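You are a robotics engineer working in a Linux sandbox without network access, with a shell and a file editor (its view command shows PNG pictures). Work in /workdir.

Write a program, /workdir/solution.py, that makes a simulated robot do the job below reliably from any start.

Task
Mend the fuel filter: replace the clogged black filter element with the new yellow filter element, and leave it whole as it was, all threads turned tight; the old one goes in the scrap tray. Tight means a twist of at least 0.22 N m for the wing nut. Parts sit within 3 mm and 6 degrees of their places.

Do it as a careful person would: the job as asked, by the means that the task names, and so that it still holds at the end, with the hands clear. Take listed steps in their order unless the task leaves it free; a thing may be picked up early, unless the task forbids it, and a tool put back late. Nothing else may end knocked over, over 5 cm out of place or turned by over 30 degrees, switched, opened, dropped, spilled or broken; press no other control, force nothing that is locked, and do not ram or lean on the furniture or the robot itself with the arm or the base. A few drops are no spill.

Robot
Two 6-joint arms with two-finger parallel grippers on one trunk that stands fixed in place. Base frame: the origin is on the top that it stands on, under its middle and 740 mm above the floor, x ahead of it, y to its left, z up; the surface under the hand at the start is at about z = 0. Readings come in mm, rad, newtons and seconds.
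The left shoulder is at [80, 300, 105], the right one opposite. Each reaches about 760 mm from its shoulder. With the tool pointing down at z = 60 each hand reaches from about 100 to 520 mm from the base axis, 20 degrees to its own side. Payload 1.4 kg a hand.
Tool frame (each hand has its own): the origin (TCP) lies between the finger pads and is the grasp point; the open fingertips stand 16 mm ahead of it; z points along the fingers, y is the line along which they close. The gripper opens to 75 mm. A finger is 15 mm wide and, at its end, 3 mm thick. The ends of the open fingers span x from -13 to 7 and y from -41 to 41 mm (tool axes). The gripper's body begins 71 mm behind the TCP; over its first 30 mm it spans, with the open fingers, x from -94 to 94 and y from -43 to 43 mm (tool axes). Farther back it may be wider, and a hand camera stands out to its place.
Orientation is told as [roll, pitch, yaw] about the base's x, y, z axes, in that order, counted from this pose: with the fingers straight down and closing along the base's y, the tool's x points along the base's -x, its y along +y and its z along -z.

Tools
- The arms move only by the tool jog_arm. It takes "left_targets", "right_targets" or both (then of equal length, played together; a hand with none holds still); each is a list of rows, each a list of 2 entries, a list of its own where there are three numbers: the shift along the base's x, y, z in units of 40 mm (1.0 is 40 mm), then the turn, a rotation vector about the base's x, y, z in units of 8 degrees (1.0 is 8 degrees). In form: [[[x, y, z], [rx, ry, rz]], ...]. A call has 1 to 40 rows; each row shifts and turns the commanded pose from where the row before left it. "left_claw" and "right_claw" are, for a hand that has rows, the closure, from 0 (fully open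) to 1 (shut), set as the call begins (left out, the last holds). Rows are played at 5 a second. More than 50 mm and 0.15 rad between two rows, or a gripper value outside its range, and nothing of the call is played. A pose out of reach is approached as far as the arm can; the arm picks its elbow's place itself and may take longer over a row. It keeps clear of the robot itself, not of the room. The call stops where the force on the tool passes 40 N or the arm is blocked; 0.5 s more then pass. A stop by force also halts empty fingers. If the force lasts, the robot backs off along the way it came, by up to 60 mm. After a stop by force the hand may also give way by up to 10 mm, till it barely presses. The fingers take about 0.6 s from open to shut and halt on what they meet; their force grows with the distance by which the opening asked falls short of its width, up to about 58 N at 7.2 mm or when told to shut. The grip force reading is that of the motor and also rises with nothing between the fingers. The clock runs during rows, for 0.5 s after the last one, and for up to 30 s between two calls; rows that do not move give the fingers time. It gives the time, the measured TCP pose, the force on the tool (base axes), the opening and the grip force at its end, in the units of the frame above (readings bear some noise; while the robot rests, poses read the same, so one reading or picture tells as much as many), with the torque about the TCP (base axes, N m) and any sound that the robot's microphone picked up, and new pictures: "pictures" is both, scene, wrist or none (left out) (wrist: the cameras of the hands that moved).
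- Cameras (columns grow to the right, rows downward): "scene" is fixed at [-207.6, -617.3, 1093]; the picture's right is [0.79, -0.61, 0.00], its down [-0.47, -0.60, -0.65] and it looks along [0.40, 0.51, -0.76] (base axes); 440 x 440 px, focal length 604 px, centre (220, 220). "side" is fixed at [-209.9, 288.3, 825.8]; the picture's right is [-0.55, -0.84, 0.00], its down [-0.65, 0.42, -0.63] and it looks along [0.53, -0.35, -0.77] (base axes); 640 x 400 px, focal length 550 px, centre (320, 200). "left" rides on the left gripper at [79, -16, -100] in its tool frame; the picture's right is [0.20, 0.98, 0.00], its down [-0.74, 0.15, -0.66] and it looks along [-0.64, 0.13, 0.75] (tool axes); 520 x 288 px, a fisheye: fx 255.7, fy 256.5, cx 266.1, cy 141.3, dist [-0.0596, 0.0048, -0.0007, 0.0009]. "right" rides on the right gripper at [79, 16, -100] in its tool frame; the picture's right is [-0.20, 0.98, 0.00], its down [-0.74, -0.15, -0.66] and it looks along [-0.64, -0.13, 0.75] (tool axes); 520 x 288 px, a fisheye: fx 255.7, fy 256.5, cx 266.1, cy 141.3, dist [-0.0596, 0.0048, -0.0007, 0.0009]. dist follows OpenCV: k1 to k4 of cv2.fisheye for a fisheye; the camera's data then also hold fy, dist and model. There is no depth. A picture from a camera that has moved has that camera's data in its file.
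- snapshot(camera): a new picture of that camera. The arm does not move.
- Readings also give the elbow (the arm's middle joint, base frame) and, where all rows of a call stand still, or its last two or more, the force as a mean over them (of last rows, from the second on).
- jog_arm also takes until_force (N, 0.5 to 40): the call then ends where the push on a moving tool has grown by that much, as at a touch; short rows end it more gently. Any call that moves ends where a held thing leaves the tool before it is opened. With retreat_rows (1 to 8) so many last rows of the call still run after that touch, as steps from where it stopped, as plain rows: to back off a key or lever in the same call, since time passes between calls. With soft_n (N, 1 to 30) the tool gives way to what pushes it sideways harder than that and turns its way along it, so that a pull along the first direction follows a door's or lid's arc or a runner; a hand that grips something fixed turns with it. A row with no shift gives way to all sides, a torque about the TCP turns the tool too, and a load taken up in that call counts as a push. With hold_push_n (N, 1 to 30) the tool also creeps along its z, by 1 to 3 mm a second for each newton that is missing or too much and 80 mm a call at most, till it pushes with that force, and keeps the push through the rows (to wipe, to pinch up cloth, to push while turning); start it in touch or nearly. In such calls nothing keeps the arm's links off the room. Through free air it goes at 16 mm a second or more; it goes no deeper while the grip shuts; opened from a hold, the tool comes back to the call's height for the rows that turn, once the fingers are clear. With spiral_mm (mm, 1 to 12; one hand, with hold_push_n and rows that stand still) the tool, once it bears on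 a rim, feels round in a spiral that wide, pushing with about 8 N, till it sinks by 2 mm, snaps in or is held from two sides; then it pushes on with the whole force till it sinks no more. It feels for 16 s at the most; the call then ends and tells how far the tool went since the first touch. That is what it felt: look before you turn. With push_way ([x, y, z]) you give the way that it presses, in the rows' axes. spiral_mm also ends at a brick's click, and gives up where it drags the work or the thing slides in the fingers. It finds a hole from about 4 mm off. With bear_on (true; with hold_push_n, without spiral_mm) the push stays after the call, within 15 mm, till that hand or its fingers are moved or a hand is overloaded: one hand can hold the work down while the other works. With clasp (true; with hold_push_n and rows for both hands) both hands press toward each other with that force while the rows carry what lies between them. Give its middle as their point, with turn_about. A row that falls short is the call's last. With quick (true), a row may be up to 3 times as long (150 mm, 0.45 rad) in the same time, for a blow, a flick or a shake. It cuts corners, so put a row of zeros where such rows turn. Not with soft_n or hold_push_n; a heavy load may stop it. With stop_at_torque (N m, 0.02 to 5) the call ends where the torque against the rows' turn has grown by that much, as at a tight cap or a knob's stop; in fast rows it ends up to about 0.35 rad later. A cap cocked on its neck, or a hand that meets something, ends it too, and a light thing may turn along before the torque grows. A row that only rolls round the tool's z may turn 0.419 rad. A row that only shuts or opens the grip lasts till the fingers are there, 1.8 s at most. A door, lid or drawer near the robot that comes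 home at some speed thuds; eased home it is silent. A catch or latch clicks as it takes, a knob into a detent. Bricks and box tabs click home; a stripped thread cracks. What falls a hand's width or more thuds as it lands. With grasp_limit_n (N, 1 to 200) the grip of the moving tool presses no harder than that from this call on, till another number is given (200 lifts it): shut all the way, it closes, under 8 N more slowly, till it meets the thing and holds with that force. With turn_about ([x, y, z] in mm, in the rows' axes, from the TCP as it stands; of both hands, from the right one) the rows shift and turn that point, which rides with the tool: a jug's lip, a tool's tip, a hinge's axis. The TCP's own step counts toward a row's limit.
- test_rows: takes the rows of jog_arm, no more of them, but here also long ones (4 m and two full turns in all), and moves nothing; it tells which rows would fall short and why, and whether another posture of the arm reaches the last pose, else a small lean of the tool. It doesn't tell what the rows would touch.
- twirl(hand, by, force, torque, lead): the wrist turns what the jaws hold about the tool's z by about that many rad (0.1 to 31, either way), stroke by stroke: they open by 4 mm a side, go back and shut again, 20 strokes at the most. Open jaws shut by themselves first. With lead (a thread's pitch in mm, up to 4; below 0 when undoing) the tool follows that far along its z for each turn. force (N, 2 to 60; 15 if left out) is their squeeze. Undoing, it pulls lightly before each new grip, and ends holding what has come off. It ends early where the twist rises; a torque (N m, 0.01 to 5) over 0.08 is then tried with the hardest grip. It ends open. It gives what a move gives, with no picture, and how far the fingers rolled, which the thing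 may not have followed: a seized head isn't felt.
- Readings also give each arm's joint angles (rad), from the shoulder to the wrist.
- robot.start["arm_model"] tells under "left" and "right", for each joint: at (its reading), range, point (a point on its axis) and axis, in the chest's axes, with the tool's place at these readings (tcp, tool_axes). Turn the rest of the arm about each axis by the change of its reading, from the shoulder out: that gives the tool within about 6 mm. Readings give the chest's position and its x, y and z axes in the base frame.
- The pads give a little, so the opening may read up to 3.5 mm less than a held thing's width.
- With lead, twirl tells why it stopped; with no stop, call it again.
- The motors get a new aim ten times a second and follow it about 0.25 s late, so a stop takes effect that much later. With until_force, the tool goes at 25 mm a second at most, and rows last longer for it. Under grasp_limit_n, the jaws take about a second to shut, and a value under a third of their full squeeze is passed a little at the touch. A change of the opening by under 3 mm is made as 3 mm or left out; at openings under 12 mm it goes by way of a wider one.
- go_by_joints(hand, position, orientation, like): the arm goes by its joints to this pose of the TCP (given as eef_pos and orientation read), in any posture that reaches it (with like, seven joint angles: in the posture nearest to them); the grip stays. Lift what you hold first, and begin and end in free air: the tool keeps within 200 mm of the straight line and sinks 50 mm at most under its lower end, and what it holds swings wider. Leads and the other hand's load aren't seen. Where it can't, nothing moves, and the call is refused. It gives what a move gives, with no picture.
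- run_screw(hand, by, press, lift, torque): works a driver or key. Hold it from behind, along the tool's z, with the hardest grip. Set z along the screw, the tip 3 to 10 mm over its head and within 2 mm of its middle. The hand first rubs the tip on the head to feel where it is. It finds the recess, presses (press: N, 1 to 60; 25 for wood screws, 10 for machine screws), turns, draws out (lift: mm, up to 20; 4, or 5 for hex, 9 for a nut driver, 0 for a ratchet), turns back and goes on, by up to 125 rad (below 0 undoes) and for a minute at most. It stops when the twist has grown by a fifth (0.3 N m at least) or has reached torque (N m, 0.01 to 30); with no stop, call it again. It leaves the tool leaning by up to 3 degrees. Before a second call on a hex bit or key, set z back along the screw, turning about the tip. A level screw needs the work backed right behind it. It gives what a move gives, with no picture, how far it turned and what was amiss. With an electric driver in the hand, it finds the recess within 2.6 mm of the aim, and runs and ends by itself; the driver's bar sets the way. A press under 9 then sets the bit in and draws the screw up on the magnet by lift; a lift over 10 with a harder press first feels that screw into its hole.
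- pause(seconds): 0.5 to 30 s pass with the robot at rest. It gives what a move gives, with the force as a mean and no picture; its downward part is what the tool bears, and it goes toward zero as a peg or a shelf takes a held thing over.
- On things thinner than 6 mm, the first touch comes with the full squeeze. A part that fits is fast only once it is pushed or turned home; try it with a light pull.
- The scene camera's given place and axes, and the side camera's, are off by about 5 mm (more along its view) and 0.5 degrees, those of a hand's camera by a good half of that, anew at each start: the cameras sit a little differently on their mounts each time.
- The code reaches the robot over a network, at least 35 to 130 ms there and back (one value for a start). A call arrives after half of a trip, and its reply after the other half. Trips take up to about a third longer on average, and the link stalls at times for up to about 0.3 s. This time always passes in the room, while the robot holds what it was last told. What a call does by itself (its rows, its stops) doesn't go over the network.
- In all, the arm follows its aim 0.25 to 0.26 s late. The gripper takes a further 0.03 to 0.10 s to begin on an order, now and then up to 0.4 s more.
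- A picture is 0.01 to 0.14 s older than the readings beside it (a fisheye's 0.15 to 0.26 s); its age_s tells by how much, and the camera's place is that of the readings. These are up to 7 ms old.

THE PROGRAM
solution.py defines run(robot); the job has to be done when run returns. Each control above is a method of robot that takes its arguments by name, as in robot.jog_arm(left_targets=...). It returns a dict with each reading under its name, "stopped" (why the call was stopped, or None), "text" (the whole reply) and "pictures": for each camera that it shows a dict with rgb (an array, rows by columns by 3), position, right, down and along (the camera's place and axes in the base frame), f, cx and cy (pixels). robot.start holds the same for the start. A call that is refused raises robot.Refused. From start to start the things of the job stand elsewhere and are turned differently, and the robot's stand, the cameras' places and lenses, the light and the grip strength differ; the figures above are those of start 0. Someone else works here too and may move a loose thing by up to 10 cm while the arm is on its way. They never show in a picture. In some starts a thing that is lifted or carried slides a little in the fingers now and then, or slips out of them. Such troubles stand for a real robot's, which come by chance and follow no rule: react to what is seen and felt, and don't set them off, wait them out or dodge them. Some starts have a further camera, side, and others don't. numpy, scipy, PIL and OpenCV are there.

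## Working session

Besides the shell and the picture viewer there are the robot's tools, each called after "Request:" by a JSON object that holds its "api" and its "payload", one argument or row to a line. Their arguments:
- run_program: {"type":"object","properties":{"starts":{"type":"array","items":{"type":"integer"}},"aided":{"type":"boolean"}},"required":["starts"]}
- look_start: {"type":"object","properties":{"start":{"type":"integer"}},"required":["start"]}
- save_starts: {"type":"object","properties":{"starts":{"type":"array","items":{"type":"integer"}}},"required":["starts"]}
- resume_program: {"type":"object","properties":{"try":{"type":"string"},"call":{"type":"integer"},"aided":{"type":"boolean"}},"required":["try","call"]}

Start 0 reads:
clock: 0.0
left_eef_pos: [305.3, 296.3, 136.9]
left_orientation: [-0.005, 0.019, 0.0]
left_contact_force: [0.2, 0.3, 0.7]
left_wrist_torque: [-0.01, -0.02, 0.0]
left_gripper_width: 75.0
left_grasp_force: 0.1
left_joint angles: [0.009, 0.082, 0.0, 1.696, 1.382, 1.566, 0.009]
left_elbow: [101.8, 299.9, 367.9]
right_eef_pos: [396.0, -295.9, 120.7]
right_orientation: [0.005, 0.04, -0.007]
right_contact_force: [0.5, 0.2, -0.3]
right_wrist_torque: [-0.02, -0.03, -0.02]
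right_gripper_width: 75.0
right_grasp_force: 0.1
right_joint angles: [0.009, 0.464, 0.0, 1.276, 1.443, 1.566, 0.016]
right_elbow: [197.9, -298.9, 341.0]
chest position: [-0.0, -0.1, 105.1]
chest axes: [[1.0, 0.0, 0.0], [0.0, 1.0, 0.0], [0.0, 0.0, 1.0]]
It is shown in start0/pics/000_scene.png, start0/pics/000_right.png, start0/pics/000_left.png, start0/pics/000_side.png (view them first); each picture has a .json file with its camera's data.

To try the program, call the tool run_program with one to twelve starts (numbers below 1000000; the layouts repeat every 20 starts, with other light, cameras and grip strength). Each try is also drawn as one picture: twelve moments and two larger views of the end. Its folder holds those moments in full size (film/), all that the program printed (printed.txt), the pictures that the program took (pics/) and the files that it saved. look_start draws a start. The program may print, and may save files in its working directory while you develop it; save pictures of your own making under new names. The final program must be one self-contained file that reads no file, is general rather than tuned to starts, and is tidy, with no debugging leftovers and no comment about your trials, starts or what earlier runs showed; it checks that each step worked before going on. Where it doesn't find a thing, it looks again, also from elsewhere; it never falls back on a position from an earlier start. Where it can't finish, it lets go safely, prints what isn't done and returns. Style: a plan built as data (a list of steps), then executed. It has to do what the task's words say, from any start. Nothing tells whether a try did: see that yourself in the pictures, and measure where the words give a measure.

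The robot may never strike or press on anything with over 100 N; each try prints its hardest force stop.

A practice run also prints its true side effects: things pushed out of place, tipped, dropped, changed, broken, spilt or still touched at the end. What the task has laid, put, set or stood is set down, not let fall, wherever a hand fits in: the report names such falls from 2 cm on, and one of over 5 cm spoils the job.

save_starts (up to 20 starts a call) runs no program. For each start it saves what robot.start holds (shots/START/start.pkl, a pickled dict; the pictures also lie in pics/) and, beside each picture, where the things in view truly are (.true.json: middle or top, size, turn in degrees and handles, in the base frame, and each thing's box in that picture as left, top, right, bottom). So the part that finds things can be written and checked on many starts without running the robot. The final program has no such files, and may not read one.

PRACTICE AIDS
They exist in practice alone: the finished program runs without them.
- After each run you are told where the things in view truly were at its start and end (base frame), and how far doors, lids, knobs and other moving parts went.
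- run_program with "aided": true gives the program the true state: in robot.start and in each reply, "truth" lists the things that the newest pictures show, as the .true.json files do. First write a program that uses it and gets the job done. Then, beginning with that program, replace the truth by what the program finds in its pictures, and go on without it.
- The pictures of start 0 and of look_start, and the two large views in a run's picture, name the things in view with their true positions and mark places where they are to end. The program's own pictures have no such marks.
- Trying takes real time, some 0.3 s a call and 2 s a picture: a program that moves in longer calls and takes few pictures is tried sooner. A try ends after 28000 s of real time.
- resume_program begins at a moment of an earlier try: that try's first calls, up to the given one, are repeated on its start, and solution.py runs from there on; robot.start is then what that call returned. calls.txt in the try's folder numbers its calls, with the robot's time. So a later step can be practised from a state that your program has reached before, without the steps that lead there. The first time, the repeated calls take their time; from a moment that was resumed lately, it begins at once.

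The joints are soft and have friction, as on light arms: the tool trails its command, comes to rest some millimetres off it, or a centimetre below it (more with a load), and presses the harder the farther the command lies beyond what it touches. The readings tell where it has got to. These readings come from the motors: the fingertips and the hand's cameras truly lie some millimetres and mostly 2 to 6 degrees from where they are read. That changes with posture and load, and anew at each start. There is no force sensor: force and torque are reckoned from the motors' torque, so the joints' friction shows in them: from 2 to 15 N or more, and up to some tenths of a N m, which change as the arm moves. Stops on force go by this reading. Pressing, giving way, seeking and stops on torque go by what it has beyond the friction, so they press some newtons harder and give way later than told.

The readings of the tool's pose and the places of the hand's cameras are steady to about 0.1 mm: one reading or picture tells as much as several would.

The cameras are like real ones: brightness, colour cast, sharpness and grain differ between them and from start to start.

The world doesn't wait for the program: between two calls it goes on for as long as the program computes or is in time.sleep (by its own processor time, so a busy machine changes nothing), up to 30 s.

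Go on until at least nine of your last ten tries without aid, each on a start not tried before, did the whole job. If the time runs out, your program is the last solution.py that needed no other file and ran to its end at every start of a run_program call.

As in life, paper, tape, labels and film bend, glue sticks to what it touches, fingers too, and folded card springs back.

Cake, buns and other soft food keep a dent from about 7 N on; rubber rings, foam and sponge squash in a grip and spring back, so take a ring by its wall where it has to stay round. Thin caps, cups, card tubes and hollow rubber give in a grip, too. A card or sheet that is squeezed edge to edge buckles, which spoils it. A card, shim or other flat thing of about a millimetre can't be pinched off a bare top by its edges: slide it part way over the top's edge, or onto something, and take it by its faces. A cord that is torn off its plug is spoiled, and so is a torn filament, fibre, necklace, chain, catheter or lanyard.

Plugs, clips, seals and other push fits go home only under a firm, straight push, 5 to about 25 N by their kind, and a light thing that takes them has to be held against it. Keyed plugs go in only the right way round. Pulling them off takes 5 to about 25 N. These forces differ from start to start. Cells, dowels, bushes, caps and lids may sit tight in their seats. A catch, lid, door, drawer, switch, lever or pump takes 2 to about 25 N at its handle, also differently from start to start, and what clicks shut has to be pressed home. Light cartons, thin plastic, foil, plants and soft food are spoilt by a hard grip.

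```bash
cd /workdir; ls -laR . | head -50; for f in start0/pics/*.json; do echo $f; cat $f; echo; done; nproc; free -g; python3 -c "import sys,cv2,scipy,numpy;print(sys.version,cv2.__version__,scipy.__version__,numpy.__version__)"
```

```text
.:
total 16
drwxr-xr-x  4 agent agent 4096 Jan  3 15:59 .
drwxr-xr-x 22 root  root  4096 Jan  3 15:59 ..
drwxr-xr-x  2 agent agent 4096 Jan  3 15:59 pics
drwxr-xr-x  3 agent agent 4096 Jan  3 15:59 start0

./pics:
total 8
drwxr-xr-x 2 agent agent 4096 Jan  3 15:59 .
drwxr-xr-x 4 agent agent 4096 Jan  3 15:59 ..

./start0:
total 12
drwxr-xr-x 3 agent agent 4096 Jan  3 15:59 .
drwxr-xr-x 4 agent agent 4096 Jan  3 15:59 ..
drwxr-xr-x 2 agent agent 4096 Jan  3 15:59 pics

./start0/pics:
total 1160
drwxr-xr-x 2 agent agent   4096 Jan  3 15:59 .
drwxr-xr-x 3 agent agent   4096 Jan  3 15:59 ..
-rw-r--r-- 1 agent agent    271 Jan  1  1970 000_left.json
-rw-r--r-- 1 agent agent 171985 Jan  1  1970 000_left.png
-rw-r--r-- 1 agent agent    274 Jan  1  1970 000_right.json
-rw-r--r-- 1 agent agent 205926 Jan  1  1970 000_right.png
-rw-r--r-- 1 agent agent    196 Jan  1  1970 000_scene.json
-rw-r--r-- 1 agent agent 339719 Jan  1  1970 000_scene.png
-rw-r--r-- 1 agent agent    196 Jan  1  1970 000_side.json
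-rw-r--r-- 1 agent agent 440752 Jan  1  1970 000_side.png
start0/pics/000_left.json
{"position": [229.0, 279.8, 239.6], "right": [-0.2036, 0.9791, -0.0002], "down": [0.7511, 0.1563, 0.6414], "along": [0.628, 0.1304, -0.7672], "f": 255.7, "cx": 266.1, "cy": 141.3, "fy": 256.5, "dist": [-0.0596, 0.0048, -0.0007, 0.0009], "model": "fisheye", "age_s": 0.21}
start0/pics/000_right.json
{"position": [321.8, -277.9, 224.1], "right": [0.2104, 0.9777, -0.003], "down": [0.7637, -0.1623, 0.6248], "along": [0.6104, -0.1337, -0.7807], "f": 255.7, "cx": 266.1, "cy": 141.3, "fy": 256.5, "dist": [-0.0596, 0.0048, -0.0007, 0.0009], "model": "fisheye", "age_s": 0.216}
start0/pics/000_scene.json
{"position": [-207.6, -617.3, 1093.0], "right": [0.7897, -0.6135, 0.0], "down": [-0.4669, -0.6009, -0.6487], "along": [0.398, 0.5123, -0.761], "f": 604.4, "cx": 220.0, "cy": 220.0, "age_s": 0.027}
start0/pics/000_side.json
{"position": [-209.9, 288.3, 825.8], "right": [-0.5497, -0.8353, 0.0], "down": [-0.6454, 0.4247, -0.6349], "along": [0.5304, -0.349, -0.7726], "f": 549.5, "cx": 320.0, "cy": 200.0, "age_s": 0.026}
2
               total        used        free      shared  buff/cache   available
Mem:               3           0           3           0           0           3
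Swap:              0           0           0
3.13.15 (main, Aug  5 2026, 12:25:43) [GCC 15.3.0] 4.12.0 1.16.1 2.3.5
```

View /workdir/start0/pics/000_scene.png

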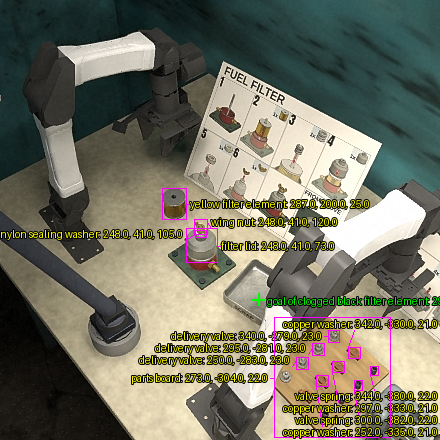

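View /workdir/start0/pics/000_side.png

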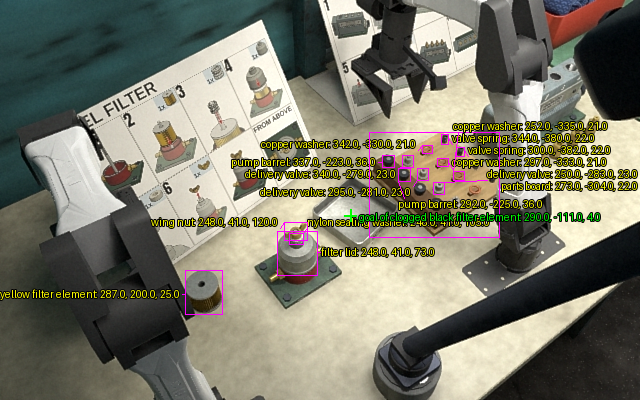

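View /workdir/start0/pics/000_right.png

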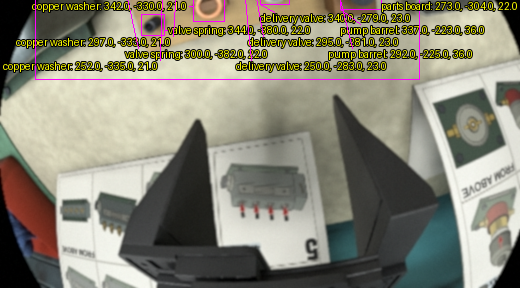

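View /workdir/start0/pics/000_left.png

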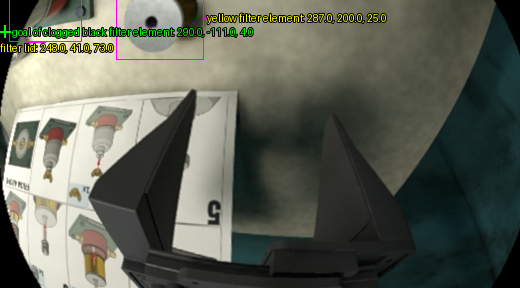

